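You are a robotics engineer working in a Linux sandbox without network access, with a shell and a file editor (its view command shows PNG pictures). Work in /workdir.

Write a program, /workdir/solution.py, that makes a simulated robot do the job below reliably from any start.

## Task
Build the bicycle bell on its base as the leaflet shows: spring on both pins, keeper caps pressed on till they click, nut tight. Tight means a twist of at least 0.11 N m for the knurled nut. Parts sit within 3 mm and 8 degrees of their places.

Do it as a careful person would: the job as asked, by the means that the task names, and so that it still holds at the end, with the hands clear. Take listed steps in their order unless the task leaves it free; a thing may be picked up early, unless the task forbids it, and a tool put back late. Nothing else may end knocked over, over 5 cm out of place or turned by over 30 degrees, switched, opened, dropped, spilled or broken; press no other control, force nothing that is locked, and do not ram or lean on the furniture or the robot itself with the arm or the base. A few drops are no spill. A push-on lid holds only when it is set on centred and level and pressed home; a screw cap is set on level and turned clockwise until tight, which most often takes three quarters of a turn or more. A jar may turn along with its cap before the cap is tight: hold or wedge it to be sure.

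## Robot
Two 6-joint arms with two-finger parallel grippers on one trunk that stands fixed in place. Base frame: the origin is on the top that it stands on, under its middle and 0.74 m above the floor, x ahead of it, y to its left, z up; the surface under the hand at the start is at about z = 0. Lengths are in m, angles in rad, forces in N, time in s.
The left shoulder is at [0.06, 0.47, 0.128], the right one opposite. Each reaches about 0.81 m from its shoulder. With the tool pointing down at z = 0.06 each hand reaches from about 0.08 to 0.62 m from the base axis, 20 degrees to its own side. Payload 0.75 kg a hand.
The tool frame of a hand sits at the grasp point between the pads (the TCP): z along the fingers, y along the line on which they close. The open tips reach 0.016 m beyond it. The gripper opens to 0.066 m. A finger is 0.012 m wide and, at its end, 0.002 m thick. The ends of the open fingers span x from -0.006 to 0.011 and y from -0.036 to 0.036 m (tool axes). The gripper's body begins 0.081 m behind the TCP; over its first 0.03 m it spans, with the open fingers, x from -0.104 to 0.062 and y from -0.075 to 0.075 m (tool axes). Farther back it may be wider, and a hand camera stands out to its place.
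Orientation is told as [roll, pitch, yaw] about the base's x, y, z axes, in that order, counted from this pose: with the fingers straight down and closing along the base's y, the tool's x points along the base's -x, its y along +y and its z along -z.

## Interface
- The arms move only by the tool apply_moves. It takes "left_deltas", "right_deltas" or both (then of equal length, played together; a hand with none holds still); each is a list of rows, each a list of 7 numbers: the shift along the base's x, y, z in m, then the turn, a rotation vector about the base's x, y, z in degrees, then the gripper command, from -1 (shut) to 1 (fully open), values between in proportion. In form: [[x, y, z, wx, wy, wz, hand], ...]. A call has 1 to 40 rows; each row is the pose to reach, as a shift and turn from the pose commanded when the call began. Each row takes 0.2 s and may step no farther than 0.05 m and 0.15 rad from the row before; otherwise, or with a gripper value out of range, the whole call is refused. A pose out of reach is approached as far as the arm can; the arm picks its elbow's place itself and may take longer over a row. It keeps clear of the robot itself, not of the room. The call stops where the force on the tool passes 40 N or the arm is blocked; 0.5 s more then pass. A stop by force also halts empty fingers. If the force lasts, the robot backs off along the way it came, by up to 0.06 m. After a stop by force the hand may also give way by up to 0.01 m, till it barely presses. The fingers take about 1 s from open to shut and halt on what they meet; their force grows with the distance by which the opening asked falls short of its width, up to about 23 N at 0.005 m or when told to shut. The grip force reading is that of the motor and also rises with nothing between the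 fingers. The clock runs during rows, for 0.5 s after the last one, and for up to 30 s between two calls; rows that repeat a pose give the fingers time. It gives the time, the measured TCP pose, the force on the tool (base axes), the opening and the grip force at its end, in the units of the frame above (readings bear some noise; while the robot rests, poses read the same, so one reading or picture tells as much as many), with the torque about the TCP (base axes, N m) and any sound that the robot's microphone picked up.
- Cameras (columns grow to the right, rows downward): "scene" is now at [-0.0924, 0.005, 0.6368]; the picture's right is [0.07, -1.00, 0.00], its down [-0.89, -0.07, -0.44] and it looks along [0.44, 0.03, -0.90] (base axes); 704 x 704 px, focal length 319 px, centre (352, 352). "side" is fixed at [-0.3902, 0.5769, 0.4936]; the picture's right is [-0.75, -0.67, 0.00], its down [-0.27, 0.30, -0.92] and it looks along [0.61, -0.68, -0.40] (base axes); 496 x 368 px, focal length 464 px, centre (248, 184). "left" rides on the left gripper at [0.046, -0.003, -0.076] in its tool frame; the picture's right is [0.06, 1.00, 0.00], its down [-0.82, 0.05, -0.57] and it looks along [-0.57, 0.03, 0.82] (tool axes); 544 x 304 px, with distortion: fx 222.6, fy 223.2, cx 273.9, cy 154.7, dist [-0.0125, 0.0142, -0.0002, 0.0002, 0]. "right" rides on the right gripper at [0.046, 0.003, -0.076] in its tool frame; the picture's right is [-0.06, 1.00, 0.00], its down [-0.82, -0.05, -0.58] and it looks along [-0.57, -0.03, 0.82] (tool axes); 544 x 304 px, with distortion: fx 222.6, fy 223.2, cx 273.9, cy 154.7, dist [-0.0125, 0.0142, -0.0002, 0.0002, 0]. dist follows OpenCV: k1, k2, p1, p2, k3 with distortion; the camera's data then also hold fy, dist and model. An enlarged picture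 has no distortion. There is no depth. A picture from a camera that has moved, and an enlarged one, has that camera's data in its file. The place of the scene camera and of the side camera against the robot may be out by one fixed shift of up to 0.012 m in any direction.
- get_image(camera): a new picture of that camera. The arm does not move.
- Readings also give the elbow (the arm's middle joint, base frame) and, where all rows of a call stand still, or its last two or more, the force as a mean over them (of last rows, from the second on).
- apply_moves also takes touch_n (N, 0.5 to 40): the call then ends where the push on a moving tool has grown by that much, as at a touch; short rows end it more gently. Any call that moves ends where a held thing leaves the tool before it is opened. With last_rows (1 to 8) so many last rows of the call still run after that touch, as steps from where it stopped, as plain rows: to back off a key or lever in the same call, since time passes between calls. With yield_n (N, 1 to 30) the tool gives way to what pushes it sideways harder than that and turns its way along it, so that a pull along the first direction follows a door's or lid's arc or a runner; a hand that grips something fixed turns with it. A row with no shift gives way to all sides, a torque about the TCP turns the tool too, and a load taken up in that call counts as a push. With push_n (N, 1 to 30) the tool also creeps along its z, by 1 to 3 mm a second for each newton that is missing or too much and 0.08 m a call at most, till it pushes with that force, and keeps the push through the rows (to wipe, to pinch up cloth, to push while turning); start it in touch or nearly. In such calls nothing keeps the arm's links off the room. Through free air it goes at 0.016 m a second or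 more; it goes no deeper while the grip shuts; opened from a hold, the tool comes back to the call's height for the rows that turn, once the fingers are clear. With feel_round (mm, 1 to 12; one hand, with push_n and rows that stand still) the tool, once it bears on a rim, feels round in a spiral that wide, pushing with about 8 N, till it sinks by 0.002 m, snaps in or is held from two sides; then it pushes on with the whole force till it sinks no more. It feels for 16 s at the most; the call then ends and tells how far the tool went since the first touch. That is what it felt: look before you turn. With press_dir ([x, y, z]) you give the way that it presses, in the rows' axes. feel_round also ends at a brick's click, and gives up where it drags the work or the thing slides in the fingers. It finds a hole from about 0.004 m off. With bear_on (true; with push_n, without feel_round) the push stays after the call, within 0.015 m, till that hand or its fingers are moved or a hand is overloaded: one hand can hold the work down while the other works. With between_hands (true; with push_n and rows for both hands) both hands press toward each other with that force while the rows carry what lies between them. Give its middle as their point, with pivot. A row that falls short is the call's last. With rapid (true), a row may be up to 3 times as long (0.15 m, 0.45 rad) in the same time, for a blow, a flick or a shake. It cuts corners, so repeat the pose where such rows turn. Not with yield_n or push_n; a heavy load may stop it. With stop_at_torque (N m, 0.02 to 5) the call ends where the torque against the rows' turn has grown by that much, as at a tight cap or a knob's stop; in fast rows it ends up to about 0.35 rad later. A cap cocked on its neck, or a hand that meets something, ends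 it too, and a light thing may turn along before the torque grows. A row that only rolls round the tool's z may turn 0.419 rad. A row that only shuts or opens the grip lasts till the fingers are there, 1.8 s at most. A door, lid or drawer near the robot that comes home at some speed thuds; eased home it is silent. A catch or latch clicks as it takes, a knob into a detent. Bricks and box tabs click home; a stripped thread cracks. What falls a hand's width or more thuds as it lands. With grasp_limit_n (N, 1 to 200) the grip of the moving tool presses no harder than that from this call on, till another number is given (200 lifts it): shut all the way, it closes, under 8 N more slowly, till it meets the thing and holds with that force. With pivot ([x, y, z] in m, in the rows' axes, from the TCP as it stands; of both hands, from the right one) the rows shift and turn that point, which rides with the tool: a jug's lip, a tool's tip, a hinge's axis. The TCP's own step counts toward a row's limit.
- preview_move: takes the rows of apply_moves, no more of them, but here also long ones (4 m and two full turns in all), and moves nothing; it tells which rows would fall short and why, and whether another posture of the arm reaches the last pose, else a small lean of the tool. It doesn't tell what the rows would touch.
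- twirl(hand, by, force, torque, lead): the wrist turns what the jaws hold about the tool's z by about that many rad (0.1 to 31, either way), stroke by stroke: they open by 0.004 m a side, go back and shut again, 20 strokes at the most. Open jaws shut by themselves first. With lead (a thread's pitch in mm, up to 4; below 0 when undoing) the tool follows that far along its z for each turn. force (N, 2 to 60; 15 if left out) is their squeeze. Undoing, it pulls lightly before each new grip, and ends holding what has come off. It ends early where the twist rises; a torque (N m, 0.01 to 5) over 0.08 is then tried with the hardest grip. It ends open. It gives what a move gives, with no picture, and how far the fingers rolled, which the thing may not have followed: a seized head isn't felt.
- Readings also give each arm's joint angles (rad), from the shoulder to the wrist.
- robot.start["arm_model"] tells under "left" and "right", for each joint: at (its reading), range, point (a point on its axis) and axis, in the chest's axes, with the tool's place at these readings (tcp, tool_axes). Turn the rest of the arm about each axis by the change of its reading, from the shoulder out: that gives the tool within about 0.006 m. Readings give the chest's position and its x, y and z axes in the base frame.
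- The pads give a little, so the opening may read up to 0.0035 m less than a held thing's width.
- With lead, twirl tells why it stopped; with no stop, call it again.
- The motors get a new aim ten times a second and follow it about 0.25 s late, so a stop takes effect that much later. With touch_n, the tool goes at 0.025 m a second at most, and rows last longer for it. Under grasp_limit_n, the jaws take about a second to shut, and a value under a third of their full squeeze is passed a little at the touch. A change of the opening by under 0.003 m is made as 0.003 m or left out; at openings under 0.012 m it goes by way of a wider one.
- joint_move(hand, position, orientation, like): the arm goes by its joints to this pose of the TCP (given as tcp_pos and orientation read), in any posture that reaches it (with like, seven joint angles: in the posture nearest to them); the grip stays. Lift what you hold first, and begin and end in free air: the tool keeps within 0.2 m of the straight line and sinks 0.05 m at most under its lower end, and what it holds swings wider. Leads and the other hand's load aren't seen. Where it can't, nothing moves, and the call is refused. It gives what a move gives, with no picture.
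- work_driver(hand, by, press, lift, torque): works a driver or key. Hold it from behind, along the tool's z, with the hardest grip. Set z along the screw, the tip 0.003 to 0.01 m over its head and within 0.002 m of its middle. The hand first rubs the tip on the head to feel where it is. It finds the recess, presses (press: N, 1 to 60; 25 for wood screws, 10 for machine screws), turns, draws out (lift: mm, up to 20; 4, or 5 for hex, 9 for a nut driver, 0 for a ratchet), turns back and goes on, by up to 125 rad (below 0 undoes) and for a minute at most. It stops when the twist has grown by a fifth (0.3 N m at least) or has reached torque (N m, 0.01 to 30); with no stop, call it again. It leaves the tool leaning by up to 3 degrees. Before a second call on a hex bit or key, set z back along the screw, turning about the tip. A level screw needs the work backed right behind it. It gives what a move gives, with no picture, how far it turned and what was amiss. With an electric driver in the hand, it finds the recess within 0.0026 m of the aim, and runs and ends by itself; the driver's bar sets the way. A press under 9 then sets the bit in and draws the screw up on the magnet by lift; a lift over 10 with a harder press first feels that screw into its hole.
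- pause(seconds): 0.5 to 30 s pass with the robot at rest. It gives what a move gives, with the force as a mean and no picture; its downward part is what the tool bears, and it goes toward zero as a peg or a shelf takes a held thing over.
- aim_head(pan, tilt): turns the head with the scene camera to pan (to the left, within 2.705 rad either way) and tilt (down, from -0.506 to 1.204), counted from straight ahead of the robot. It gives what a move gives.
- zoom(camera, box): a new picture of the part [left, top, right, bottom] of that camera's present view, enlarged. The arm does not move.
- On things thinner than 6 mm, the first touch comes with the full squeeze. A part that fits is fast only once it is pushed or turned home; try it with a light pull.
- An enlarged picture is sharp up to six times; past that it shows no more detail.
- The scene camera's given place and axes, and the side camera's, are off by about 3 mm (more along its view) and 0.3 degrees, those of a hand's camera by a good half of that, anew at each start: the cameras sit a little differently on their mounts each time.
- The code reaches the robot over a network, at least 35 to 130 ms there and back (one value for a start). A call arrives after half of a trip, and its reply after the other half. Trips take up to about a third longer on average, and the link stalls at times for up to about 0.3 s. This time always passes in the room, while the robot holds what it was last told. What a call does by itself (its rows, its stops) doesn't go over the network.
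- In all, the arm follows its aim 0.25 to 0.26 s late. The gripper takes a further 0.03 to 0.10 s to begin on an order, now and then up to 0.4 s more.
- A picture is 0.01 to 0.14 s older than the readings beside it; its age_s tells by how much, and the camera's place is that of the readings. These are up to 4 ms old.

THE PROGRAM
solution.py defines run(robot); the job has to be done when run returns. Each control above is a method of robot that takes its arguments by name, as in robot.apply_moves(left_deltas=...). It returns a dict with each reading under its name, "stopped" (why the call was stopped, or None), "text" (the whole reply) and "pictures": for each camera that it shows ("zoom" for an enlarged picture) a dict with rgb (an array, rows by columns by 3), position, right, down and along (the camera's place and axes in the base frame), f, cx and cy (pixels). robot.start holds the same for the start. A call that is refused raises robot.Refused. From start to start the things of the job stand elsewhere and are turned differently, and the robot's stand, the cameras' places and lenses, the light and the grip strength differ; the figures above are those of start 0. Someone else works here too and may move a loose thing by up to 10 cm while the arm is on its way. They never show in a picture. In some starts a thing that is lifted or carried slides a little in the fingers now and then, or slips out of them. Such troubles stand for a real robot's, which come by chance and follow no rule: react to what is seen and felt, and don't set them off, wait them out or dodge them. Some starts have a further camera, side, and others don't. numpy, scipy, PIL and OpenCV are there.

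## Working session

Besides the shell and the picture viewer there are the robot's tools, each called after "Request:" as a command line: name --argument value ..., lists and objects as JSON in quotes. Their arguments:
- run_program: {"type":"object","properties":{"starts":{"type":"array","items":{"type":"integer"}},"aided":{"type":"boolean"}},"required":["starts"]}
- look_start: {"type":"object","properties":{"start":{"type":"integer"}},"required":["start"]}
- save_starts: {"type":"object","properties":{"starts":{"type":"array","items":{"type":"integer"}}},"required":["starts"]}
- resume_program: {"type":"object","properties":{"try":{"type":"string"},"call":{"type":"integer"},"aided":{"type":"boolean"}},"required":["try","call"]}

Start 0 reads:
clock: 0.0
left_tcp_pos: [0.2891, 0.206, 0.2968]
left_orientation: [0.009, 0.007, -0.002]
left_ft_force: [0.7, -0.6, 0.8]
left_ft_torque: [0.0, -0.01, 0.01]
left_gripper_width: 0.0659
left_gripper_force: 0.0
left_joint angles: [0.857, 0.0, 0.0, 1.34, 0.0, 1.813, 0.855]
left_elbow: [0.0991, 0.4251, 0.428]
right_tcp_pos: [0.2893, -0.028, 0.2705]
right_orientation: [-0.005, 0.004, 0.0]
right_ft_force: [-0.3, 0.8, 1.1]
right_ft_torque: [0.02, -0.02, 0.03]
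right_gripper_width: 0.0659
right_gripper_force: 0.1
right_joint angles: [1.093, 0.723, 0.0, 0.298, 0.0, 2.126, 1.091]
right_elbow: [0.1721, -0.2541, 0.3131]
chest position: [0.0001, 0.0001, 0.1279]
chest axes: [[1.0, -0.0002, 0.0], [0.0002, 1.0, 0.0], [0.0, 0.0, 1.0]]
head pan, tilt: [0.073, 1.11]
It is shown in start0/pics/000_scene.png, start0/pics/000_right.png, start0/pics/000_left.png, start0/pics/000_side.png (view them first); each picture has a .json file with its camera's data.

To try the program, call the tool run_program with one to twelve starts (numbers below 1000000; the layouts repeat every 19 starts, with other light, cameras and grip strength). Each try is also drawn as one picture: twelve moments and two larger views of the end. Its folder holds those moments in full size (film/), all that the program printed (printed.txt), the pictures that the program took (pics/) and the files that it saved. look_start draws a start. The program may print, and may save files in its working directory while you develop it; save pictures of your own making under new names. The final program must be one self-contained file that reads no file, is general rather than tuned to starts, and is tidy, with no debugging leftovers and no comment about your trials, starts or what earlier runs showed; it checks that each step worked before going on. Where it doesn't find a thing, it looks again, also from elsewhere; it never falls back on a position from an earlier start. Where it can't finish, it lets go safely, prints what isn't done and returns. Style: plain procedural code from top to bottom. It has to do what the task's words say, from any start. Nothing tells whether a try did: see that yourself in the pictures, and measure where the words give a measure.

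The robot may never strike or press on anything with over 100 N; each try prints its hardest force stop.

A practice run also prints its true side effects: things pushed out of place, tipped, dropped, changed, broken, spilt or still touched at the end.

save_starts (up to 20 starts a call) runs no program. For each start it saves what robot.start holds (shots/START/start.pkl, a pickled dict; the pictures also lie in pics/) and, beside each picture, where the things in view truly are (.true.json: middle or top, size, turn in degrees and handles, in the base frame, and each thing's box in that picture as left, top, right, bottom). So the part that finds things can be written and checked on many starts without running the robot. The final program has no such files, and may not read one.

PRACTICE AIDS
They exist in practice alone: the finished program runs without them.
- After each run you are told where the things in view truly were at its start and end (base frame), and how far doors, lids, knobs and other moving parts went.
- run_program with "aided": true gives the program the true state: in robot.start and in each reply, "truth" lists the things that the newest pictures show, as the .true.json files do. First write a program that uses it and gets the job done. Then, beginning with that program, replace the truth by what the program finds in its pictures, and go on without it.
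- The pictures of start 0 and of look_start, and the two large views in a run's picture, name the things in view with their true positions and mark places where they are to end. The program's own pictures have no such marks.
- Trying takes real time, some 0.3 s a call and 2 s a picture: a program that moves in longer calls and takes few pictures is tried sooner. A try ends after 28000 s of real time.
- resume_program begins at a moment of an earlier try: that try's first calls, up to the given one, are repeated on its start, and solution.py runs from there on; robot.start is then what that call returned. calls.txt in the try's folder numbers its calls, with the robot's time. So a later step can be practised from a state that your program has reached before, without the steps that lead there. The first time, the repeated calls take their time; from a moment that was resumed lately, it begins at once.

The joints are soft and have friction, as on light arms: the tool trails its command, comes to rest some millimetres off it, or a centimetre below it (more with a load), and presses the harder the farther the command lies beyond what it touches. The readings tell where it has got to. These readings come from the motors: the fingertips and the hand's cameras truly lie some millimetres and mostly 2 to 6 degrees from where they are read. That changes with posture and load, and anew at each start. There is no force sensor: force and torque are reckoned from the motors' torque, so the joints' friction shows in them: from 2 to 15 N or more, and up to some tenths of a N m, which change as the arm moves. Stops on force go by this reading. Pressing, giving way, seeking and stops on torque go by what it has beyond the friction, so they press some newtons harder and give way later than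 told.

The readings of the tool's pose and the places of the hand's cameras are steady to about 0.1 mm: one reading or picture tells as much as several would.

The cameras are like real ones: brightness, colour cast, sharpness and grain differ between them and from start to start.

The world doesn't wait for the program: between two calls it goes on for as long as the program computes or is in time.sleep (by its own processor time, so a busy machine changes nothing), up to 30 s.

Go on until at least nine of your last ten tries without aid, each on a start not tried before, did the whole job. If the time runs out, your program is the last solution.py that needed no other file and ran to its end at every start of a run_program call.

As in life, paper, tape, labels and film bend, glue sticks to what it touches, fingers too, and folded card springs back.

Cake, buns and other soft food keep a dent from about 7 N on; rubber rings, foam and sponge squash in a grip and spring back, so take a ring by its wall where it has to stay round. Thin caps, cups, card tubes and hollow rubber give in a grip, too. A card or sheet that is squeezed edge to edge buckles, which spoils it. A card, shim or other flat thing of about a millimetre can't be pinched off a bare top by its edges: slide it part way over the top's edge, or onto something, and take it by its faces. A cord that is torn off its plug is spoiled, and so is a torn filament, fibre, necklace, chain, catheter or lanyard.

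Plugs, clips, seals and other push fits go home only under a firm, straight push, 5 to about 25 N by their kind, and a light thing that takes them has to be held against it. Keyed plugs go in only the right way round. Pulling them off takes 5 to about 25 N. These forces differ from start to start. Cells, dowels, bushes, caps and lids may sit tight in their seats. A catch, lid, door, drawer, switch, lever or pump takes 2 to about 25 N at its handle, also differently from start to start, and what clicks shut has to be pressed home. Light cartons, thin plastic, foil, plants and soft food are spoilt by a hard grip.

```bash
cd /workdir; ls -laR . | head -60; nproc; free -g; python3 --version
```

```text
.:
total 16
drwxr-xr-x  4 agent agent 4096 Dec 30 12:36 .
drwxr-xr-x 22 root  root  4096 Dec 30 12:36 ..
drwxr-xr-x  2 agent agent 4096 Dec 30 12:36 pics
drwxr-xr-x  3 agent agent 4096 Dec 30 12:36 start0

./pics:
total 8
drwxr-xr-x 2 agent agent 4096 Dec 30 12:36 .
drwxr-xr-x 4 agent agent 4096 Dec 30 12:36 ..

./start0:
total 12
drwxr-xr-x 3 agent agent 4096 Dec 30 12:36 .
drwxr-xr-x 4 agent agent 4096 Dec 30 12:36 ..
drwxr-xr-x 2 agent agent 4096 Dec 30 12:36 pics

./start0/pics:
total 1412
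drwxr-xr-x 2 agent agent   4096 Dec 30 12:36 .
drwxr-xr-x 3 agent agent   4096 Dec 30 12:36 ..
-rw-r--r-- 1 agent agent    271 Jan  1  1970 000_left.json
-rw-r--r-- 1 agent agent 184244 Jan  1  1970 000_left.png
-rw-r--r-- 1 agent agent    278 Jan  1  1970 000_right.json
-rw-r--r-- 1 agent agent 241143 Jan  1  1970 000_right.png
-rw-r--r-- 1 agent agent    198 Jan  1  1970 000_scene.json
-rw-r--r-- 1 agent agent 686087 Jan  1  1970 000_scene.png
-rw-r--r-- 1 agent agent    200 Jan  1  1970 000_side.json
-rw-r--r-- 1 agent agent 304598 Jan  1  1970 000_side.png
2
               total        used        free      shared  buff/cache   available
Mem:               3           0           3           0           0           3
Swap:              0           0           0
Python 3.13.15
```

View /workdir/start0/pics/000_scene.png

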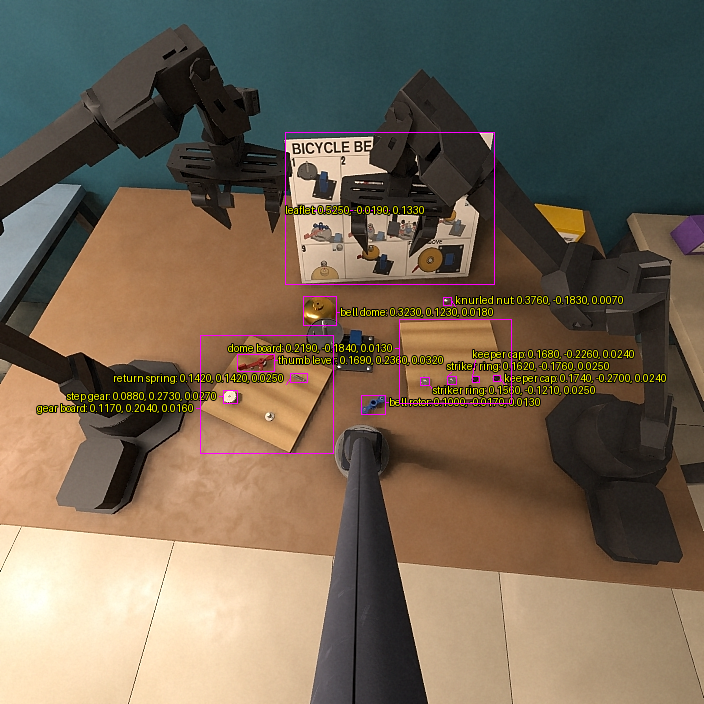

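View /workdir/start0/pics/000_right.png

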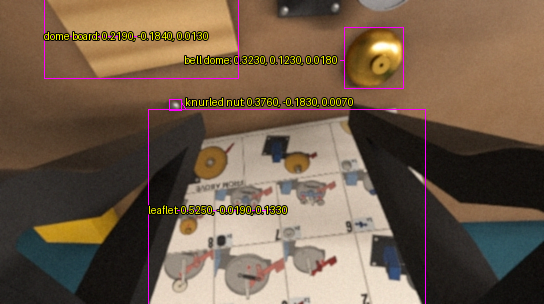

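View /workdir/start0/pics/000_left.png

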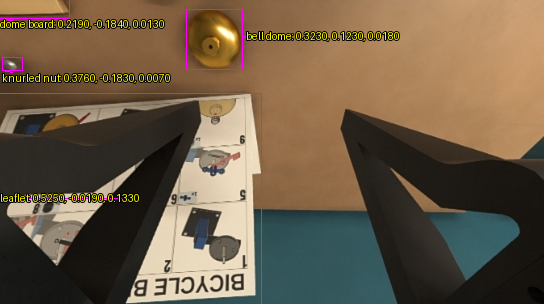

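View /workdir/start0/pics/000_side.png

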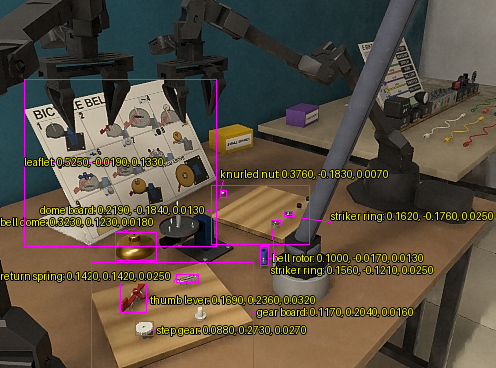

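Request:
save_starts --starts '[0,1,2,3,4,5,6,7,8,9,10,11,12,13,14,15,16,17,18]'

```text
shots/0: start.pkl, pics/000_scene.true.json, pics/000_right.true.json, pics/000_left.true.json, pics/000_side.true.json
shots/1: start.pkl, pics/000_scene.true.json, pics/000_right.true.json, pics/000_left.true.json, pics/000_side.true.json
shots/2: start.pkl, pics/000_scene.true.json, pics/000_right.true.json, pics/000_left.true.json, pics/000_side.true.json
shots/3: start.pkl, pics/000_scene.true.json, pics/000_right.true.json, pics/000_left.true.json, pics/000_side.true.json
shots/4: start.pkl, pics/000_scene.true.json, pics/000_right.true.json, pics/000_left.true.json, pics/000_side.true.json
shots/5: start.pkl, pics/000_scene.true.json, pics/000_right.true.json, pics/000_left.true.json, pics/000_side.true.json
shots/6: start.pkl, pics/000_scene.true.json, pics/000_right.true.json, pics/000_left.true.json, pics/000_side.true.json
shots/7: start.pkl, pics/000_scene.true.json, pics/000_right.true.json, pics/000_left.true.json, pics/000_side.true.json
shots/8: start.pkl, pics/000_scene.true.json, pics/000_right.true.json, pics/000_left.true.json, pics/000_side.true.json
shots/9: start.pkl, pics/000_scene.true.json, pics/000_right.true.json, pics/000_left.true.json, pics/000_side.true.json
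shots/10: start.pkl, pics/000_scene.true.json, pics/000_right.true.json, pics/000_left.true.json, pics/000_side.true.json
shots/11: start.pkl, pics/000_scene.true.json, pics/000_right.true.json, pics/000_left.true.json, pics/000_side.true.json
shots/12: start.pkl, pics/000_scene.true.json, pics/000_right.true.json, pics/000_left.true.json, pics/000_side.true.json
shots/13: start.pkl, pics/000_scene.true.json, pics/000_right.true.json, pics/000_left.true.json, pics/000_side.true.json
shots/14: start.pkl, pics/000_scene.true.json, pics/000_right.true.json, pics/000_left.true.json, pics/000_side.true.json
shots/15: start.pkl, pics/000_scene.true.json, pics/000_right.true.json, pics/000_left.true.json, pics/000_side.true.json
shots/16: start.pkl, pics/000_scene.true.json, pics/000_right.true.json, pics/000_left.true.json, pics/000_side.true.json
shots/17: start.pkl, pics/000_scene.true.json, pics/000_right.true.json, pics/000_left.true.json, pics/000_side.true.json
shots/18: start.pkl, pics/000_scene.true.json, pics/000_right.true.json, pics/000_left.true.json, pics/000_side.true.json
```

```bash
cd /workdir; cat start0/pics/*.json; ls -R shots | head -40; python3 -c "import cv2, scipy, numpy, PIL; print(cv2.__version__, scipy.__version__, numpy.__version__, PIL.__version__)"; pip list 2>/dev/null
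```

```text
{"position": [0.2431, 0.2027, 0.3733], "right": [-0.0588, 0.9982, 0.008], "down": [0.821, 0.0438, 0.5693], "along": [0.568, 0.04, -0.822], "f": 222.6, "cx": 273.9, "cy": 154.7, "fy": 223.2, "dist": [-0.0125, 0.0142, -0.0002, 0.0002, 0], "model": "radial", "age_s": 0.107}{"position": [0.2433, -0.0249, 0.3459], "right": [0.0588, 0.9982, -0.006], "down": [0.8184, -0.0447, 0.5729], "along": [0.5716, -0.0386, -0.8196], "f": 222.6, "cx": 273.9, "cy": 154.7, "fy": 223.2, "dist": [-0.0125, 0.0142, -0.0002, 0.0002, 0], "model": "radial", "age_s": 0.09}{"position": [-0.0924, 0.005, 0.6368], "right": [0.0738, -0.9973, 0.0], "down": [-0.8931, -0.0661, -0.4449], "along": [0.4437, 0.0328, -0.8956], "f": 319.4, "cx": 352.0, "cy": 352.0, "age_s": 0.091}{"position": [-0.3902, 0.5769, 0.4936], "right": [-0.7458, -0.6662, 0.0], "down": [-0.2656, 0.2974, -0.9171], "along": [0.6109, -0.6839, -0.3988], "f": 464.2, "cx": 248.0, "cy": 184.0, "age_s": 0.111}shots:
0
1
10
11
12
13
14
15
16
17
18
2
3
4
5
6
7
8
9

shots/0:
pics
start.pkl

shots/0/pics:
000_left.json
000_left.png
000_left.true.json
000_right.json
000_right.png
000_right.true.json
000_scene.json
000_scene.png
000_scene.true.json
000_side.json
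000_side.png
000_side.true.json

shots/1:
4.12.0 1.16.1 2.3.5 12.3.0
```

```bash
cd /workdir; cat shots/0/pics/000_scene.true.json; echo; python3 -c "
import pickle
d=pickle.load(open('shots/0/start.pkl','rb'))
for k,v in d.items():
    if k=='pictures':
        for c,p in v.items(): print(c,{a:(b if a!='rgb' else b.shape) for a,b in p.items()})
    else: print(k,':',v)
"
```

```text
{"time_s": 0.0, "things": [{"name": "thumb lever", "centre": [0.169, 0.236, 0.032], "size": [0.055, 0.062, 0.017], "yaw": -110.0, "tilt": 0, "foot_top_z": [0.023, 0.04], "box": [237, 354, 274, 371]}, {"name": "return spring", "centre": [0.142, 0.142, 0.025], "size": [0.04, 0.006, 0.006], "yaw": -110.0, "tilt": 0, "foot_top_z": [0.022, 0.028], "box": [290, 373, 307, 382]}, {"name": "step gear", "centre": [0.088, 0.273, 0.027], "size": [0.025, 0.023, 0.008], "yaw": -110.0, "tilt": 0, "foot_top_z": [0.023, 0.032], "box": [223, 390, 237, 403]}, {"name": "bell rotor", "centre": [0.1, -0.017, 0.013], "size": [0.057, 0.015, 0.026], "yaw": -52.0, "tilt": 0, "foot_top_z": [0.0, 0.026], "box": [361, 395, 385, 414]}, {"name": "striker ring", "centre": [0.156, -0.121, 0.025], "size": [0.018, 0.018, 0.003], "yaw": -83.0, "tilt": 0, "foot_top_z": [0.023, 0.026], "box": [420, 377, 429, 385]}, {"name": "striker ring", "centre": [0.162, -0.176, 0.025], "size": [0.018, 0.018, 0.003], "yaw": -83.0, "tilt": 0, "foot_top_z": [0.023, 0.026], "box": [447, 376, 456, 384]}, {"name": "bell dome", "centre": [0.323, 0.123, 0.018], "size": [0.08, 0.08, 0.035], "yaw": -9.0, "tilt": 0, "foot_top_z": [0.0, 0.035], "box": [303, 296, 336, 325]}, {"name": "keeper cap", "centre": [0.168, -0.226, 0.024], "size": [0.012, 0.012, 0.008], "yaw": -83.0, "tilt": 0, "foot_top_z": [0.02, 0.028], "box": [472, 376, 479, 382]}, {"name":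 "keeper cap", "centre": [0.174, -0.27, 0.024], "size": [0.012, 0.012, 0.008], "yaw": -83.0, "tilt": 0, "foot_top_z": [0.02, 0.028], "box": [493, 375, 500, 381]}, {"name": "knurled nut", "centre": [0.376, -0.183, 0.007], "size": [0.016, 0.016, 0.014], "yaw": 66.0, "tilt": 0, "foot_top_z": [0.0, 0.014], "box": [443, 297, 451, 305]}, {"name": "leaflet", "centre": [0.525, -0.019, 0.133], "size": [0.42, 0.193, 0.265], "yaw": -83.0, "tilt": 0, "foot_top_z": [0.0, 0.265], "box": [285, 132, 494, 284]}, {"name": "dome board", "centre": [0.219, -0.184, 0.013], "size": [0.21, 0.19, 0.026], "yaw": -83.0, "tilt": 0, "foot_top_z": [0.0, 0.026], "box": [399, 319, 511, 403]}, {"name": "gear board", "centre": [0.117, 0.204, 0.016], "size": [0.21, 0.19, 0.032], "yaw": -110.0, "tilt": 0, "foot_top_z": [0.0, 0.032], "box": [200, 335, 333, 453]}]}
stopped : None
text : clock: 0.0
left_tcp_pos: [0.2891, 0.206, 0.2968]
left_orientation: [0.009, 0.007, -0.002]
left_ft_force: [0.7, -0.6, 0.8]
left_ft_torque: [0.0, -0.01, 0.01]
left_gripper_width: 0.0659
left_gripper_force: 0.0
left_joint angles: [0.857, 0.0, 0.0, 1.34, 0.0, 1.813, 0.855]
left_elbow: [0.0991, 0.4251, 0.428]
right_tcp_pos: [0.2893, -0.028, 0.2705]
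right_orientation: [-0.005, 0.004, 0.0]
right_ft_force: [-0.3, 0.8, 1.1]
right_ft_torque: [0.02, -0.02, 0.03]
right_gripper_width: 0.0659
right_gripper_force: 0.1
right_joint angles: [1.093, 0.723, 0.0, 0.298, 0.0, 2.126, 1.091]
right_elbow: [0.1721, -0.2541, 0.3131]
chest position: [0.0001, 0.0001, 0.1279]
chest axes: [[1.0, -0.0002, 0.0], [0.0002, 1.0, 0.0], [0.0, 0.0, 1.0]]
head pan, tilt: [0.073, 1.11]
clock : 0.0
left_tcp_pos : [0.2891, 0.206, 0.2968]
left_orientation : [0.009, 0.007, -0.002]
left_ft_force : [0.7, -0.6, 0.8]
left_ft_torque : [0.0, -0.01, 0.01]
left_gripper_width : 0.0659
left_gripper_force : 0.0
left_joint angles : [0.857, 0.0, 0.0, 1.34, 0.0, 1.813, 0.855]
left_elbow : [0.0991, 0.4251, 0.428]
right_tcp_pos : [0.2893, -0.028, 0.2705]
right_orientation : [-0.005, 0.004, 0.0]
right_ft_force : [-0.3, 0.8, 1.1]
right_ft_torque : [0.02, -0.02, 0.03]
right_gripper_width : 0.0659
right_gripper_force : 0.1
right_joint angles : [1.093, 0.723, 0.0, 0.298, 0.0, 2.126, 1.091]
right_elbow : [0.1721, -0.2541, 0.3131]
chest position : [0.0001, 0.0001, 0.1279]
chest axes : [[1.0, -0.0002, 0.0], [0.0002, 1.0, 0.0], [0.0, 0.0, 1.0]]
head pan, tilt : [0.073, 1.11]
scene {'position': array([-0.0924,  0.005 ,  0.6368]), 'right': array([ 0.0738, -0.9973,  0.    ]), 'down': array([-0.8931, -0.0661, -0.4449]), 'along': array([ 0.4437,  0.0328, -0.8956]), 'f': 319.4, 'cx': 352.0, 'cy': 352.0, 'age_s': 0.091, 'rgb': (704, 704, 3)}
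right {'position': array([ 0.2433, -0.0249,  0.3459]), 'right': array([ 0.0588,  0.9982, -0.006 ]), 'down': array([ 0.8184, -0.0447,  0.5729]), 'along': array([ 0.5716, -0.0386, -0.8196]), 'f': 222.6, 'cx': 273.9, 'cy': 154.7, 'fy': 223.2, 'dist': array([-0.0125,  0.0142, -0.0002,  0.0002,  0.    ]), 'model': 'radial', 'age_s': 0.09, 'rgb': (304, 544, 3)}
left {'position': array([0.2431, 0.2027, 0.3733]), 'right': array([-0.0588,  0.9982,  0.008 ]), 'down': array([0.821 , 0.0438, 0.5693]), 'along': array([ 0.568,  0.04 , -0.822]), 'f': 222.6, 'cx': 273.9, 'cy': 154.7, 'fy': 223.2, 'dist': array([-0.0125,  0.0142, -0.0002,  0.0002,  0.    ]), 'model': 'radial', 'age_s': 0.107, 'rgb': (304, 544, 3)}
side {'position': array([-0.3902,  0.5769,  0.4936]), 'right': array([-0.7458, -0.6662,  0.    ]), 'down': array([-0.2656,  0.2974, -0.9171]), 'along': array([ 0.6109, -0.6839, -0.3988]), 'f': 464.2, 'cx': 248.0, 'cy': 184.0, 'age_s': 0.111, 'rgb': (368, 496, 3)}
arm_model : {'left': {'at': [0.85626, 0.00035, 0.0, 1.33971, 0.00052, 1.81322, 0.85469], 'range': [[-3.05433, 3.05433], [-1.81514, 1.22173], [0.0, 0.0], [0.03491, 3.10669], [-3.05433, 3.05433], [-1.8326, 2.19911], [-3.05433, 3.05433]], 'point': [[0.06, 0.47, -0.048], [0.06, 0.47, 0.0], [0.06, 0.47, 0.0], [0.0991, 0.4249, 0.3], [0.2267, 0.2779, 0.3458], [0.2904, 0.2043, 0.3686], [0.2896, 0.2052, 0.2639]], 'axis': [[0.0, 0.0, -1.0], [0.7554, 0.6553, 0.0], [0.0, 0.0, 0.0], [0.7554, 0.6553, 0.0], [-0.6379, 0.7354, -0.2288], [0.7555, 0.6552, -0.0005], [0.008, -0.0084, 0.9999]], 'slides': [False, False, False, False, False, False, False], 'tcp': [0.2889, 0.206, 0.1689], 'tool_axes': [[-1.0, 0.001, 0.0072], [0.001, 1.0, 0.0084], [-0.0072, 0.0084, -0.9999]]}, 'right': {'at': [1.09188, 0.72326, 0.0, 0.29775, 0.00087, 2.12668, 1.09083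], 'range': [[-3.05433, 3.05433], [-1.81514, 1.22173], [0.0, 0.0], [0.03491, 3.10669], [-3.05433, 3.05433], [-1.8326, 2.19911], [-3.05433, 3.05433]], 'point': [[0.06, -0.47, -0.048], [0.06, -0.47, 0.0], [0.06, -0.47, 0.0], [0.1721, -0.2542, 0.1855], [0.2507, -0.1028, 0.29], [0.2899, -0.0271, 0.3422], [0.2896, -0.0277, 0.2375]], 'axis': [[0.0, 0.0, 1.0], [-0.8875, 0.4608, 0.0], [0.0, 0.0, 0.0], [-0.8875, 0.4608, 0.0], [0.3929, 0.7567, 0.5225], [-0.8877, 0.4604, 0.0007], [-0.0034, -0.0051, -1.0]], 'slides': [False, False, False, False, False, False, False], 'tcp': [0.2893, -0.0282, 0.1425], 'tool_axes': [[-1.0, -0.0008, 0.0026], [-0.0008, 1.0, -0.0051], [-0.0026, -0.0051, -1.0]]}}
```

```bash
cd /workdir; python3 -c "
from PIL import Image
import glob
ims=[Image.open(f'shots/{i}/pics/000_scene.png') for i in range(19)]
print([im.size for im in ims])
W=Image.new('RGB',(4*480,3*400))
for i in range(12):
    W.paste(ims[i].crop((112,110,592,510)),((i%4)*480,(i//4)*400))
W.save('pics/m1.png')
W=Image.new('RGB',(4*480,2*400))
for i in range(12,19):
    j=i-12
    W.paste(ims[i].crop((112,110,592,510)),((j%4)*480,(j//4)*400))
W.save('pics/m2.png')
"
```

```text
[(704, 704), (704, 704), (704, 704), (704, 704), (704, 704), (704, 704), (704, 704), (704, 704), (704, 704), (704, 704), (704, 704), (704, 704), (704, 704), (704, 704), (704, 704), (704, 704), (704, 704), (704, 704), (704, 704)]
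```

View /workdir/pics/m1.png

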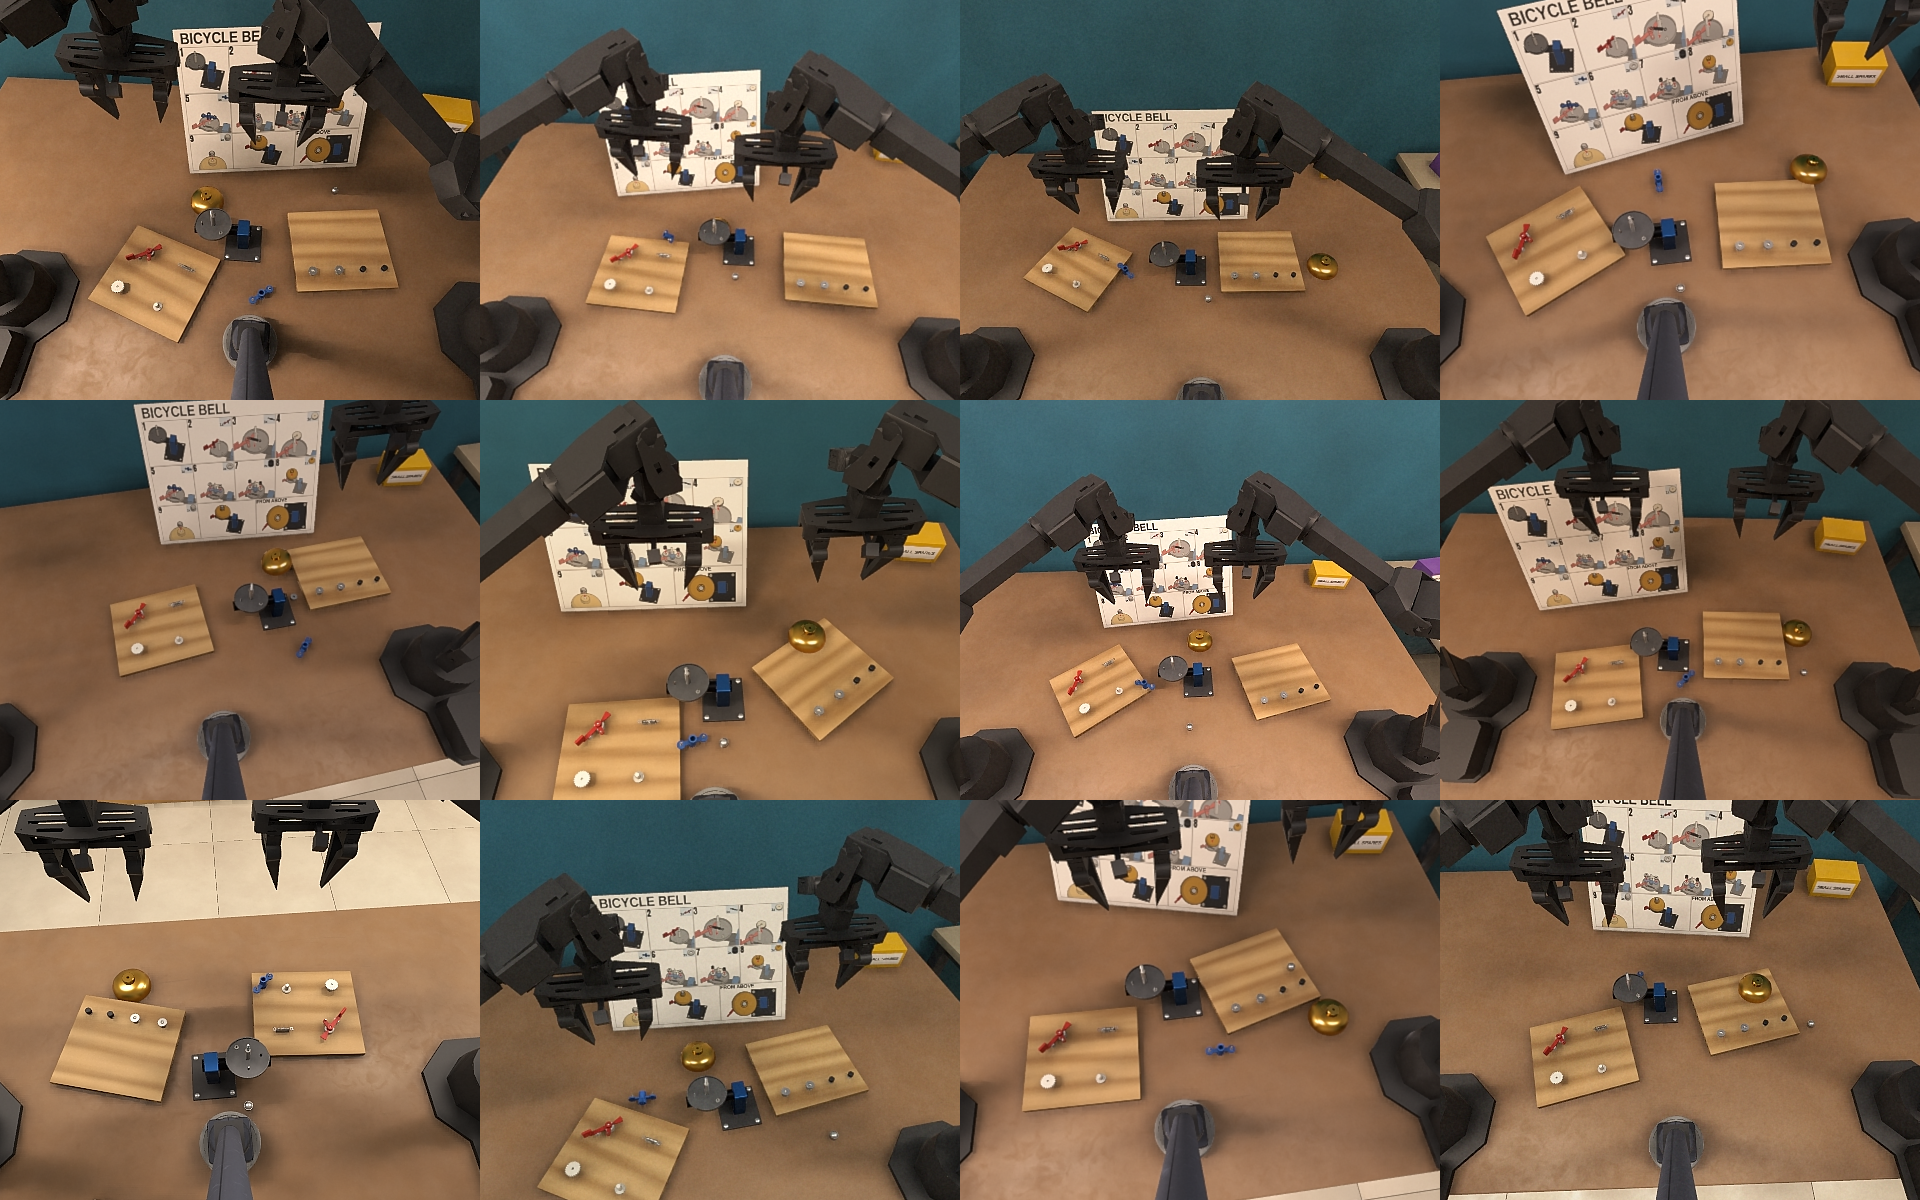

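View /workdir/pics/m2.png

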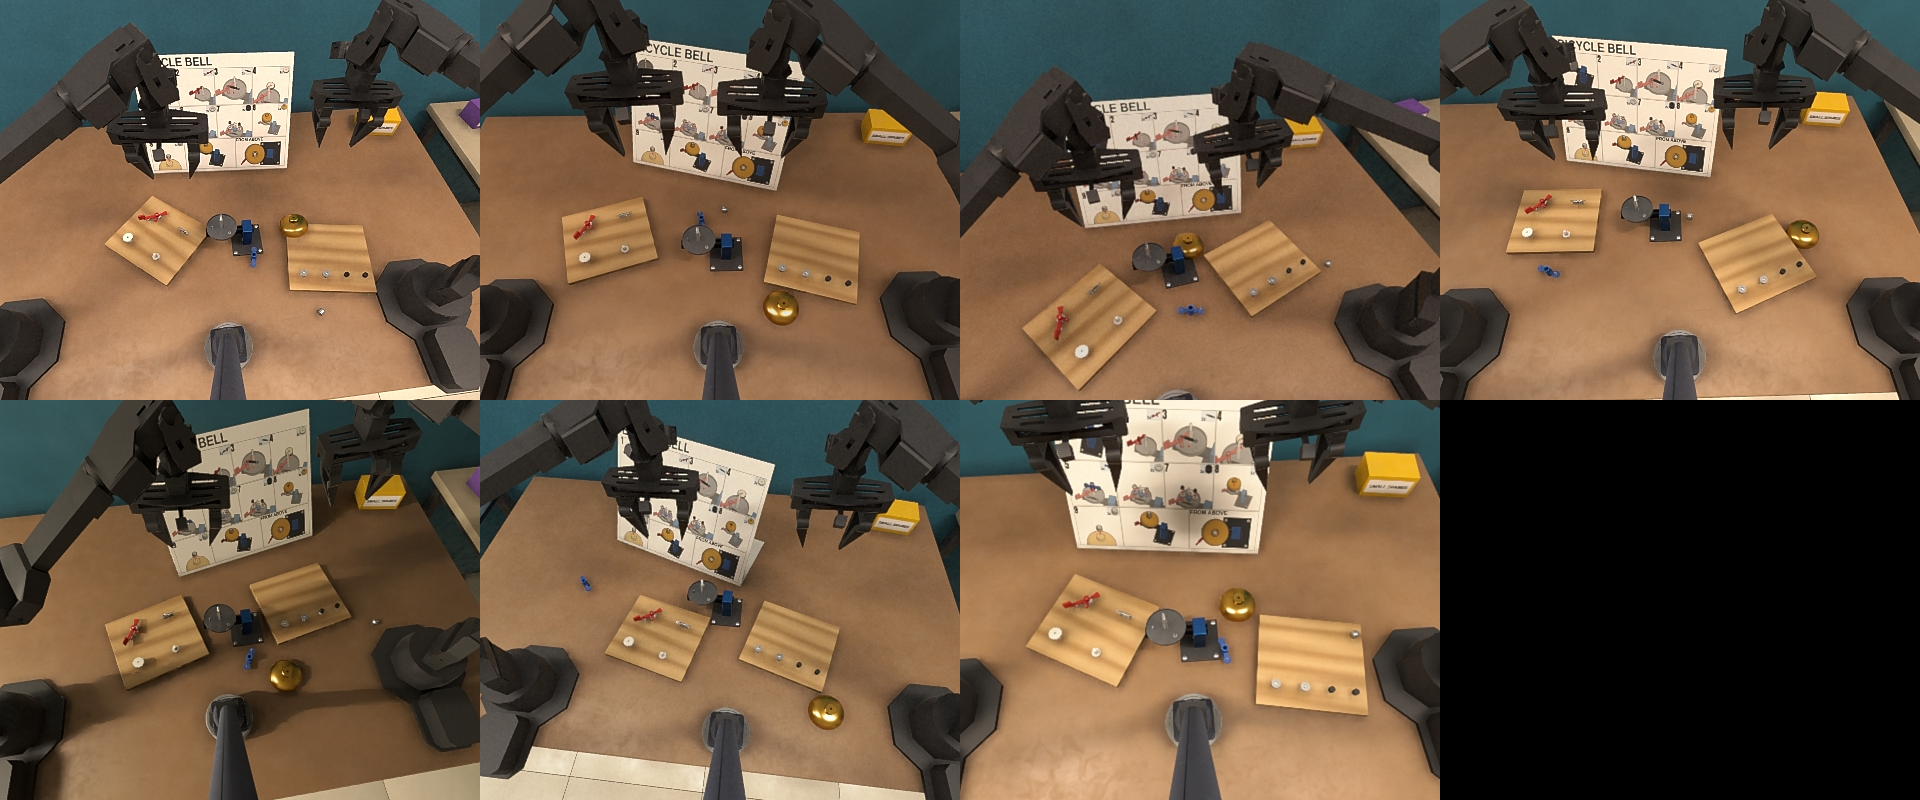

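```bash
cd /workdir; python3 -c "
import json,glob,pickle
for i in range(19):
    T={}
    for f in glob.glob(f'shots/{i}/pics/*.true.json'):
        for t in json.load(open(f))['things']:
            T[(t['name'],tuple(t['centre']))]=t
    d=pickle.load(open(f'shots/{i}/start.pkl','rb'))
    s=d['pictures']['scene']
    print(i,'cam',s['position'],s['f'],'sh',d['arm_model']['left']['point'][1],d['arm_model']['right']['point'][1],d['chest position'], list(d['pictures']))
    print('   ','; '.join(f\"{k[0].split()[-1] if 'board' not in k[0] else k[0]} {k[1][0]:.3f},{k[1][1]:.3f},{k[1][2]:.3f} y{t['yaw']:.0f}\"+(f' t{t[\"tilt\"]}' if t['tilt'] else '') for k,t in sorted(T.items())))
"
```

```text
0 cam [-0.0924  0.005   0.6368] 319.4 sh [0.06, 0.47, 0.0] [0.06, -0.47, 0.0] [0.0001, 0.0001, 0.1279] ['scene', 'right', 'left', 'side']
    dome 0.323,0.123,0.018 y-9; rotor 0.100,-0.017,0.013 y-52; dome board 0.219,-0.184,0.013 y-83; gear board 0.117,0.204,0.016 y-110; cap 0.168,-0.226,0.024 y-83; cap 0.174,-0.270,0.024 y-83; nut 0.376,-0.183,0.007 y66; leaflet 0.525,-0.019,0.133 y-83; spring 0.142,0.142,0.025 y-110; gear 0.088,0.273,0.027 y-110; ring 0.156,-0.121,0.025 y-83; ring 0.162,-0.176,0.025 y-83; lever 0.169,0.236,0.032 y-110
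1 cam [-0.083   0.0044  0.6458] 293.5 sh [0.06, 0.47, 0.0] [0.06, -0.47, 0.0] [0.0001, 0.0001, 0.1278] ['scene', 'right', 'left', 'side']
    dome 0.377,0.040,0.021 y-176 t5; rotor 0.345,0.164,0.014 y32 t46; dome board 0.276,-0.240,0.013 y-93; gear board 0.241,0.217,0.016 y-93; cap 0.218,-0.317,0.024 y-93; cap 0.220,-0.272,0.024 y-93; nut 0.241,-0.015,0.007 y176; leaflet 0.615,0.144,0.133 y-81; spring 0.283,0.164,0.025 y-93; gear 0.194,0.275,0.027 y-93; ring 0.222,-0.222,0.025 y-93; ring 0.224,-0.167,0.025 y-93; lever 0.282,0.262,0.032 y-93
2 cam [-7.860e-02  1.000e-04  6.507e-01] 287.6 sh [0.06, 0.47, 0.0] [0.06, -0.47, 0.0] [-0.0001, 0.0, 0.1279] ['scene', 'right', 'left', 'side']
    dome 0.332,-0.322,0.018 y95; rotor 0.313,0.199,0.014 y-132 t10; dome board 0.349,-0.153,0.013 y-89; gear board 0.330,0.324,0.016 y-116; cap 0.294,-0.188,0.024 y-89; cap 0.295,-0.233,0.024 y-89; nut 0.236,-0.016,0.007 y-32; leaflet 0.592,0.075,0.133 y-89; spring 0.348,0.259,0.025 y-116; gear 0.309,0.395,0.027 y-116; ring 0.292,-0.083,0.025 y-89; ring 0.293,-0.138,0.025 y-89; lever 0.385,0.350,0.032 y-116
3 cam [-0.0975 -0.0077  0.633 ] 343.8 sh [0.06, 0.47, 0.0] [0.06, -0.47, 0.0] [-0.0, 0.0001, 0.128] ['scene', 'right', 'left', 'side']
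    dome 0.301,-0.341,0.025 y-130 t11; rotor 0.311,-0.015,0.013 y2; dome board 0.187,-0.230,0.013 y-94; cap 0.126,-0.305,0.024 y-94; cap 0.129,-0.260,0.024 y-94; nut 0.073,-0.033,0.007 y12; leaflet 0.494,0.000,0.133 y-78; spring 0.249,0.177,0.025 y-63; gear 0.117,0.227,0.027 y-63; pack 0.572,-0.520,0.030 y-98; ring 0.133,-0.211,0.025 y-94; ring 0.137,-0.156,0.025 y-94; lever 0.198,0.261,0.032 y-63
4 cam [-0.0938 -0.0133  0.6365] 306.6 sh [0.06, 0.47, 0.0] [0.06, -0.47, 0.0] [0.0001, 0.0, 0.1282] ['scene', 'right', 'left', 'side']
    dome 0.411,-0.207,0.024 y-89 t10; rotor 0.161,-0.210,0.013 y136; dome board 0.352,-0.355,0.013 y-88; cap 0.298,-0.392,0.024 y-88; cap 0.299,-0.436,0.024 y-88; nut 0.296,-0.225,0.007 y-161 t180; leaflet 0.613,-0.140,0.133 y-96; spring 0.327,0.057,0.025 y-85; gear 0.223,0.152,0.027 y-85; ring 0.294,-0.287,0.025 y-88; ring 0.296,-0.342,0.025 y-88; lever 0.311,0.153,0.032 y-85
5 cam [-0.0826 -0.0035  0.6462] 365.2 sh [0.06, 0.47, 0.0] [0.06, -0.47, 0.0] [-0.0001, -0.0002, 0.1279] ['scene', 'right', 'left', 'side']
    dome 0.350,-0.207,0.032 y-140; rotor 0.136,0.037,0.014 y-72 t7; dome board 0.265,-0.224,0.013 y-55; gear board 0.126,0.163,0.016 y-88; cap 0.240,-0.284,0.024 y-55; cap 0.266,-0.321,0.024 y-55; nut 0.133,-0.020,0.007 y89; leaflet 0.547,0.124,0.133 y-90; spring 0.172,0.115,0.025 y-88; gear 0.074,0.217,0.027 y-88; ring 0.180,-0.198,0.025 y-55; ring 0.211,-0.243,0.025 y-55; lever 0.162,0.212,0.032 y-88
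6 cam [-0.0788 -0.004   0.6506] 264.0 sh [0.06, 0.47, 0.0] [0.06, -0.47, 0.0] [-0.0001, -0.0001, 0.1279] ['scene', 'right', 'left', 'side']
    dome 0.411,-0.034,0.018 y180; rotor 0.256,0.119,0.027 y-111; dome board 0.266,-0.245,0.013 y-78; gear board 0.267,0.244,0.016 y-57; cap 0.220,-0.291,0.024 y-78; cap 0.229,-0.335,0.024 y-78; nut 0.144,0.004,0.007 y24; leaflet 0.592,0.067,0.133 y-85; spring 0.332,0.227,0.025 y-57; gear 0.195,0.262,0.027 y-57; ring 0.197,-0.189,0.025 y-78; ring 0.209,-0.242,0.025 y-78; lever 0.273,0.304,0.032 y-57
7 cam [-0.0944  0.0018  0.635 ] 266.7 sh [0.06, 0.47, 0.0] [0.06, -0.47, 0.0] [0.0, -0.0001, 0.1281] ['scene', 'right', 'left', 'side']
    dome 0.242,-0.298,0.018 y-157; rotor 0.104,-0.004,0.013 y136; dome board 0.203,-0.153,0.013 y-90; gear board 0.084,0.211,0.016 y-81; nut 0.131,-0.299,0.007 y143; leaflet 0.425,0.220,0.133 y-80; spring 0.137,0.169,0.025 y-81; gear 0.026,0.257,0.027 y-81; ring 0.148,-0.139,0.025 y-90; ring 0.148,-0.084,0.025 y-90; lever 0.114,0.264,0.032 y-81
8 cam [-0.0948 -0.006   0.635 ] 358.0 sh [0.06, 0.47, 0.0] [0.06, -0.47, 0.0] [0.0003, -0.0, 0.128] ['scene', 'right', 'left', 'side']
    dome 0.343,0.182,0.018 y-159; rotor 0.312,-0.090,0.027 y136; dome board 0.204,0.196,0.013 y75; gear board 0.247,-0.169,0.016 y86; cap 0.266,0.215,0.024 y75; cap 0.278,0.259,0.024 y75; nut 0.066,-0.037,0.007 y-174; spring 0.205,-0.117,0.025 y86; gear 0.293,-0.227,0.027 y86; ring 0.239,0.114,0.025 y75; ring 0.253,0.167,0.025 y75; lever 0.206,-0.214,0.032 y86
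9 cam [-0.0779 -0.016   0.6536] 360.0 sh [0.06, 0.47, 0.0] [0.06, -0.47, 0.0] [0.0001, -0.0002, 0.1281] ['scene', 'right', 'left', 'side']
    dome 0.413,-0.062,0.018 y169; rotor 0.327,0.068,0.008 y86 t90; dome board 0.338,-0.287,0.013 y-84; gear board 0.208,0.120,0.016 y-120; cap 0.286,-0.327,0.024 y-84; cap 0.291,-0.372,0.024 y-84; nut 0.174,-0.291,0.007 y-175; leaflet 0.603,-0.092,0.133 y-96; spring 0.221,0.054,0.025 y-120; gear 0.192,0.192,0.027 y-120; ring 0.276,-0.223,0.025 y-84; ring 0.281,-0.278,0.025 y-84; lever 0.264,0.142,0.032 y-120
10 cam [-0.0976 -0.0083  0.633 ] 353.7 sh [0.06, 0.47, 0.0] [0.06, -0.47, 0.0] [0.0001, -0.0001, 0.1279] ['scene', 'right', 'left', 'side']
    dome 0.188,-0.311,0.018 y-26; rotor 0.143,-0.084,0.013 y-92; dome board 0.295,-0.179,0.013 y-74; gear board 0.166,0.175,0.016 y-91; cap 0.252,-0.228,0.024 y-74; cap 0.264,-0.271,0.024 y-74; nut 0.305,-0.258,0.021 y52; leaflet 0.615,0.006,0.133 y-104; spring 0.210,0.124,0.025 y-91; gear 0.118,0.231,0.027 y-91; ring 0.223,-0.127,0.025 y-74; ring 0.238,-0.180,0.025 y-74; lever 0.206,0.221,0.032 y-91
11 cam [-0.0923 -0.0018  0.6368] 319.2 sh [0.06, 0.47, 0.0] [0.06, -0.47, 0.0] [0.0001, 0.0001, 0.128] ['scene', 'right', 'left', 'side']
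    dome 0.355,-0.198,0.032 y57; rotor 0.392,0.085,0.013 y-22; dome board 0.303,-0.161,0.013 y-77; gear board 0.200,0.198,0.016 y-76; cap 0.257,-0.207,0.024 y-77; cap 0.267,-0.251,0.024 y-77; nut 0.260,-0.317,0.007 y-36; leaflet 0.648,-0.009,0.133 y-95; spring 0.256,0.161,0.025 y-76; gear 0.138,0.239,0.027 y-76; ring 0.233,-0.105,0.025 y-77; ring 0.246,-0.159,0.025 y-77; lever 0.226,0.254,0.032 y-76
12 cam [-0.0892 -0.008   0.6398] 275.5 sh [0.06, 0.47, 0.0] [0.06, -0.47, 0.0] [0.0, 0.0, 0.1281] ['scene', 'right', 'left', 'side']
    dome 0.296,-0.203,0.027 y-61 t15; rotor 0.213,-0.084,0.013 y-10; dome board 0.195,-0.275,0.013 y-98; gear board 0.300,0.158,0.016 y-129; cap 0.129,-0.347,0.024 y-98; cap 0.135,-0.302,0.024 y-98; nut 0.057,-0.221,0.008 y39 t90; leaflet 0.620,-0.027,0.133 y-93; spring 0.303,0.091,0.025 y-129; gear 0.295,0.233,0.027 y-129; ring 0.142,-0.253,0.025 y-98; ring 0.150,-0.198,0.025 y-98; lever 0.359,0.171,0.032 y-129
13 cam [-0.0903 -0.0014  0.6385] 292.2 sh [0.06, 0.47, 0.0] [0.06, -0.47, 0.0] [0.0001, 0.0001, 0.128] ['scene', 'right', 'left', 'side']
    dome 0.085,-0.141,0.018 y-3; rotor 0.312,0.038,0.013 y13; dome board 0.206,-0.233,0.013 y-106; gear board 0.268,0.269,0.016 y-73; cap 0.131,-0.295,0.024 y-106; cap 0.143,-0.252,0.024 y-106; nut 0.348,-0.022,0.007 y128; leaflet 0.558,0.010,0.133 y-105; spring 0.326,0.235,0.025 y-73; gear 0.204,0.307,0.027 y-73; ring 0.157,-0.204,0.025 y-106; ring 0.172,-0.151,0.025 y-106; lever 0.291,0.326,0.032 y-73
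14 cam [-0.0819 -0.0203  0.6497] 316.6 sh [0.06, 0.47, 0.0] [0.06, -0.47, 0.0] [-0.0001, -0.0001, 0.1279] ['scene', 'right', 'left', 'side']
    dome 0.378,-0.109,0.021 y-115 t5; rotor 0.204,-0.074,0.013 y73; dome board 0.280,-0.268,0.013 y-72; gear board 0.238,0.139,0.016 y-54; cap 0.239,-0.319,0.024 y-72; cap 0.253,-0.362,0.024 y-72; nut 0.242,-0.427,0.007 y101; leaflet 0.575,-0.080,0.133 y-97; spring 0.304,0.124,0.025 y-54; gear 0.166,0.154,0.027 y-54; ring 0.206,-0.219,0.025 y-72; ring 0.223,-0.271,0.025 y-72; lever 0.242,0.199,0.032 y-54
15 cam [-0.0881 -0.0018  0.6404] 298.1 sh [0.06, 0.47, 0.0] [0.06, -0.47, 0.0] [-0.0001, 0.0001, 0.1279] ['scene', 'right', 'left', 'side']
    dome 0.284,-0.313,0.018 y30; rotor 0.198,0.298,0.013 y67; dome board 0.215,-0.184,0.013 y-68; gear board 0.344,0.305,0.016 y-90; cap 0.177,-0.237,0.024 y-68; cap 0.194,-0.279,0.024 y-68; nut 0.345,-0.034,0.007 y125; leaflet 0.610,0.091,0.133 y-100; spring 0.388,0.255,0.025 y-90; gear 0.294,0.360,0.027 y-90; ring 0.137,-0.140,0.025 y-68; ring 0.158,-0.191,0.025 y-68; lever 0.382,0.352,0.032 y-90
16 cam [-0.0959 -0.0097  0.6344] 277.3 sh [0.06, 0.47, 0.0] [0.06, -0.47, 0.0] [-0.0001, -0.0, 0.1279] ['scene', 'right', 'left', 'side']
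    dome 0.082,-0.146,0.018 y-90; rotor 0.135,-0.067,0.013 y154; dome board 0.277,-0.227,0.013 y-78; gear board 0.223,0.155,0.016 y-73; cap 0.231,-0.273,0.024 y-78; cap 0.240,-0.317,0.024 y-78; nut 0.187,-0.408,0.007 y100; leaflet 0.551,-0.099,0.133 y-77; spring 0.281,0.120,0.025 y-73; gear 0.159,0.193,0.027 y-73; ring 0.208,-0.170,0.025 y-78; ring 0.220,-0.224,0.025 y-78; lever 0.246,0.211,0.032 y-73
17 cam [-0.0926  0.0072  0.6367] 276.3 sh [0.06, 0.47, 0.0] [0.06, -0.47, 0.0] [0.0001, 0.0001, 0.1278] ['scene', 'right', 'left', 'side']
    dome 0.073,-0.224,0.018 y-124; rotor 0.363,0.435,0.013 y-142; dome board 0.238,-0.143,0.013 y-107; gear board 0.224,0.194,0.016 y-105; cap 0.162,-0.203,0.024 y-107; cap 0.175,-0.160,0.024 y-107; nut 0.353,0.023,0.013 y37; leaflet 0.568,0.165,0.133 y-109; spring 0.254,0.134,0.025 y-105; gear 0.189,0.259,0.027 y-105; ring 0.190,-0.112,0.025 y-107; ring 0.207,-0.060,0.025 y-107; lever 0.272,0.230,0.032 y-105
18 cam [-0.0978 -0.0046  0.6325] 329.7 sh [0.06, 0.47, 0.0] [0.06, -0.47, 0.0] [-0.0001, 0.0, 0.1279] ['scene', 'right', 'left', 'side']
    dome 0.247,-0.110,0.018 y92; rotor 0.141,-0.071,0.013 y-170; dome board 0.103,-0.239,0.013 y-100; gear board 0.213,0.193,0.016 y-118; cap 0.035,-0.308,0.024 y-100; cap 0.043,-0.264,0.024 y-100; nut 0.153,-0.338,0.021 y-91; leaflet 0.496,0.025,0.133 y-96; spring 0.230,0.127,0.025 y-118; gear 0.195,0.265,0.027 y-118; ring 0.052,-0.214,0.025 y-100; ring 0.062,-0.160,0.025 y-100; lever 0.269,0.217,0.032 y-118
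```

```bash
cd /workdir; cat > solution.py <<'EOF'
import numpy as np, pickle
def run(robot):
    s=robot.start
    print([k for k in s])
    print(s.get('truth'))
    # leaflet in start 3: picture box
    for box in [(165,100,420,300),(165,110,290,200),(280,100,420,190),(180,175,300,250),(290,160,420,235),(190,220,310,290),(300,200,420,270),
                (270,305,390,385),(155,295,305,430),(380,255,510,385)]:
        r=robot.zoom(camera='scene',box=list(box))
        p=r['pictures']['zoom']
        print({k:(v if k!='rgb' else v.shape) for k,v in p.items()}, r.get('clock'), list(r.keys()))
    print(r['text'])
    print(r.get('truth'))
EOF
```

```text
(no output)
```

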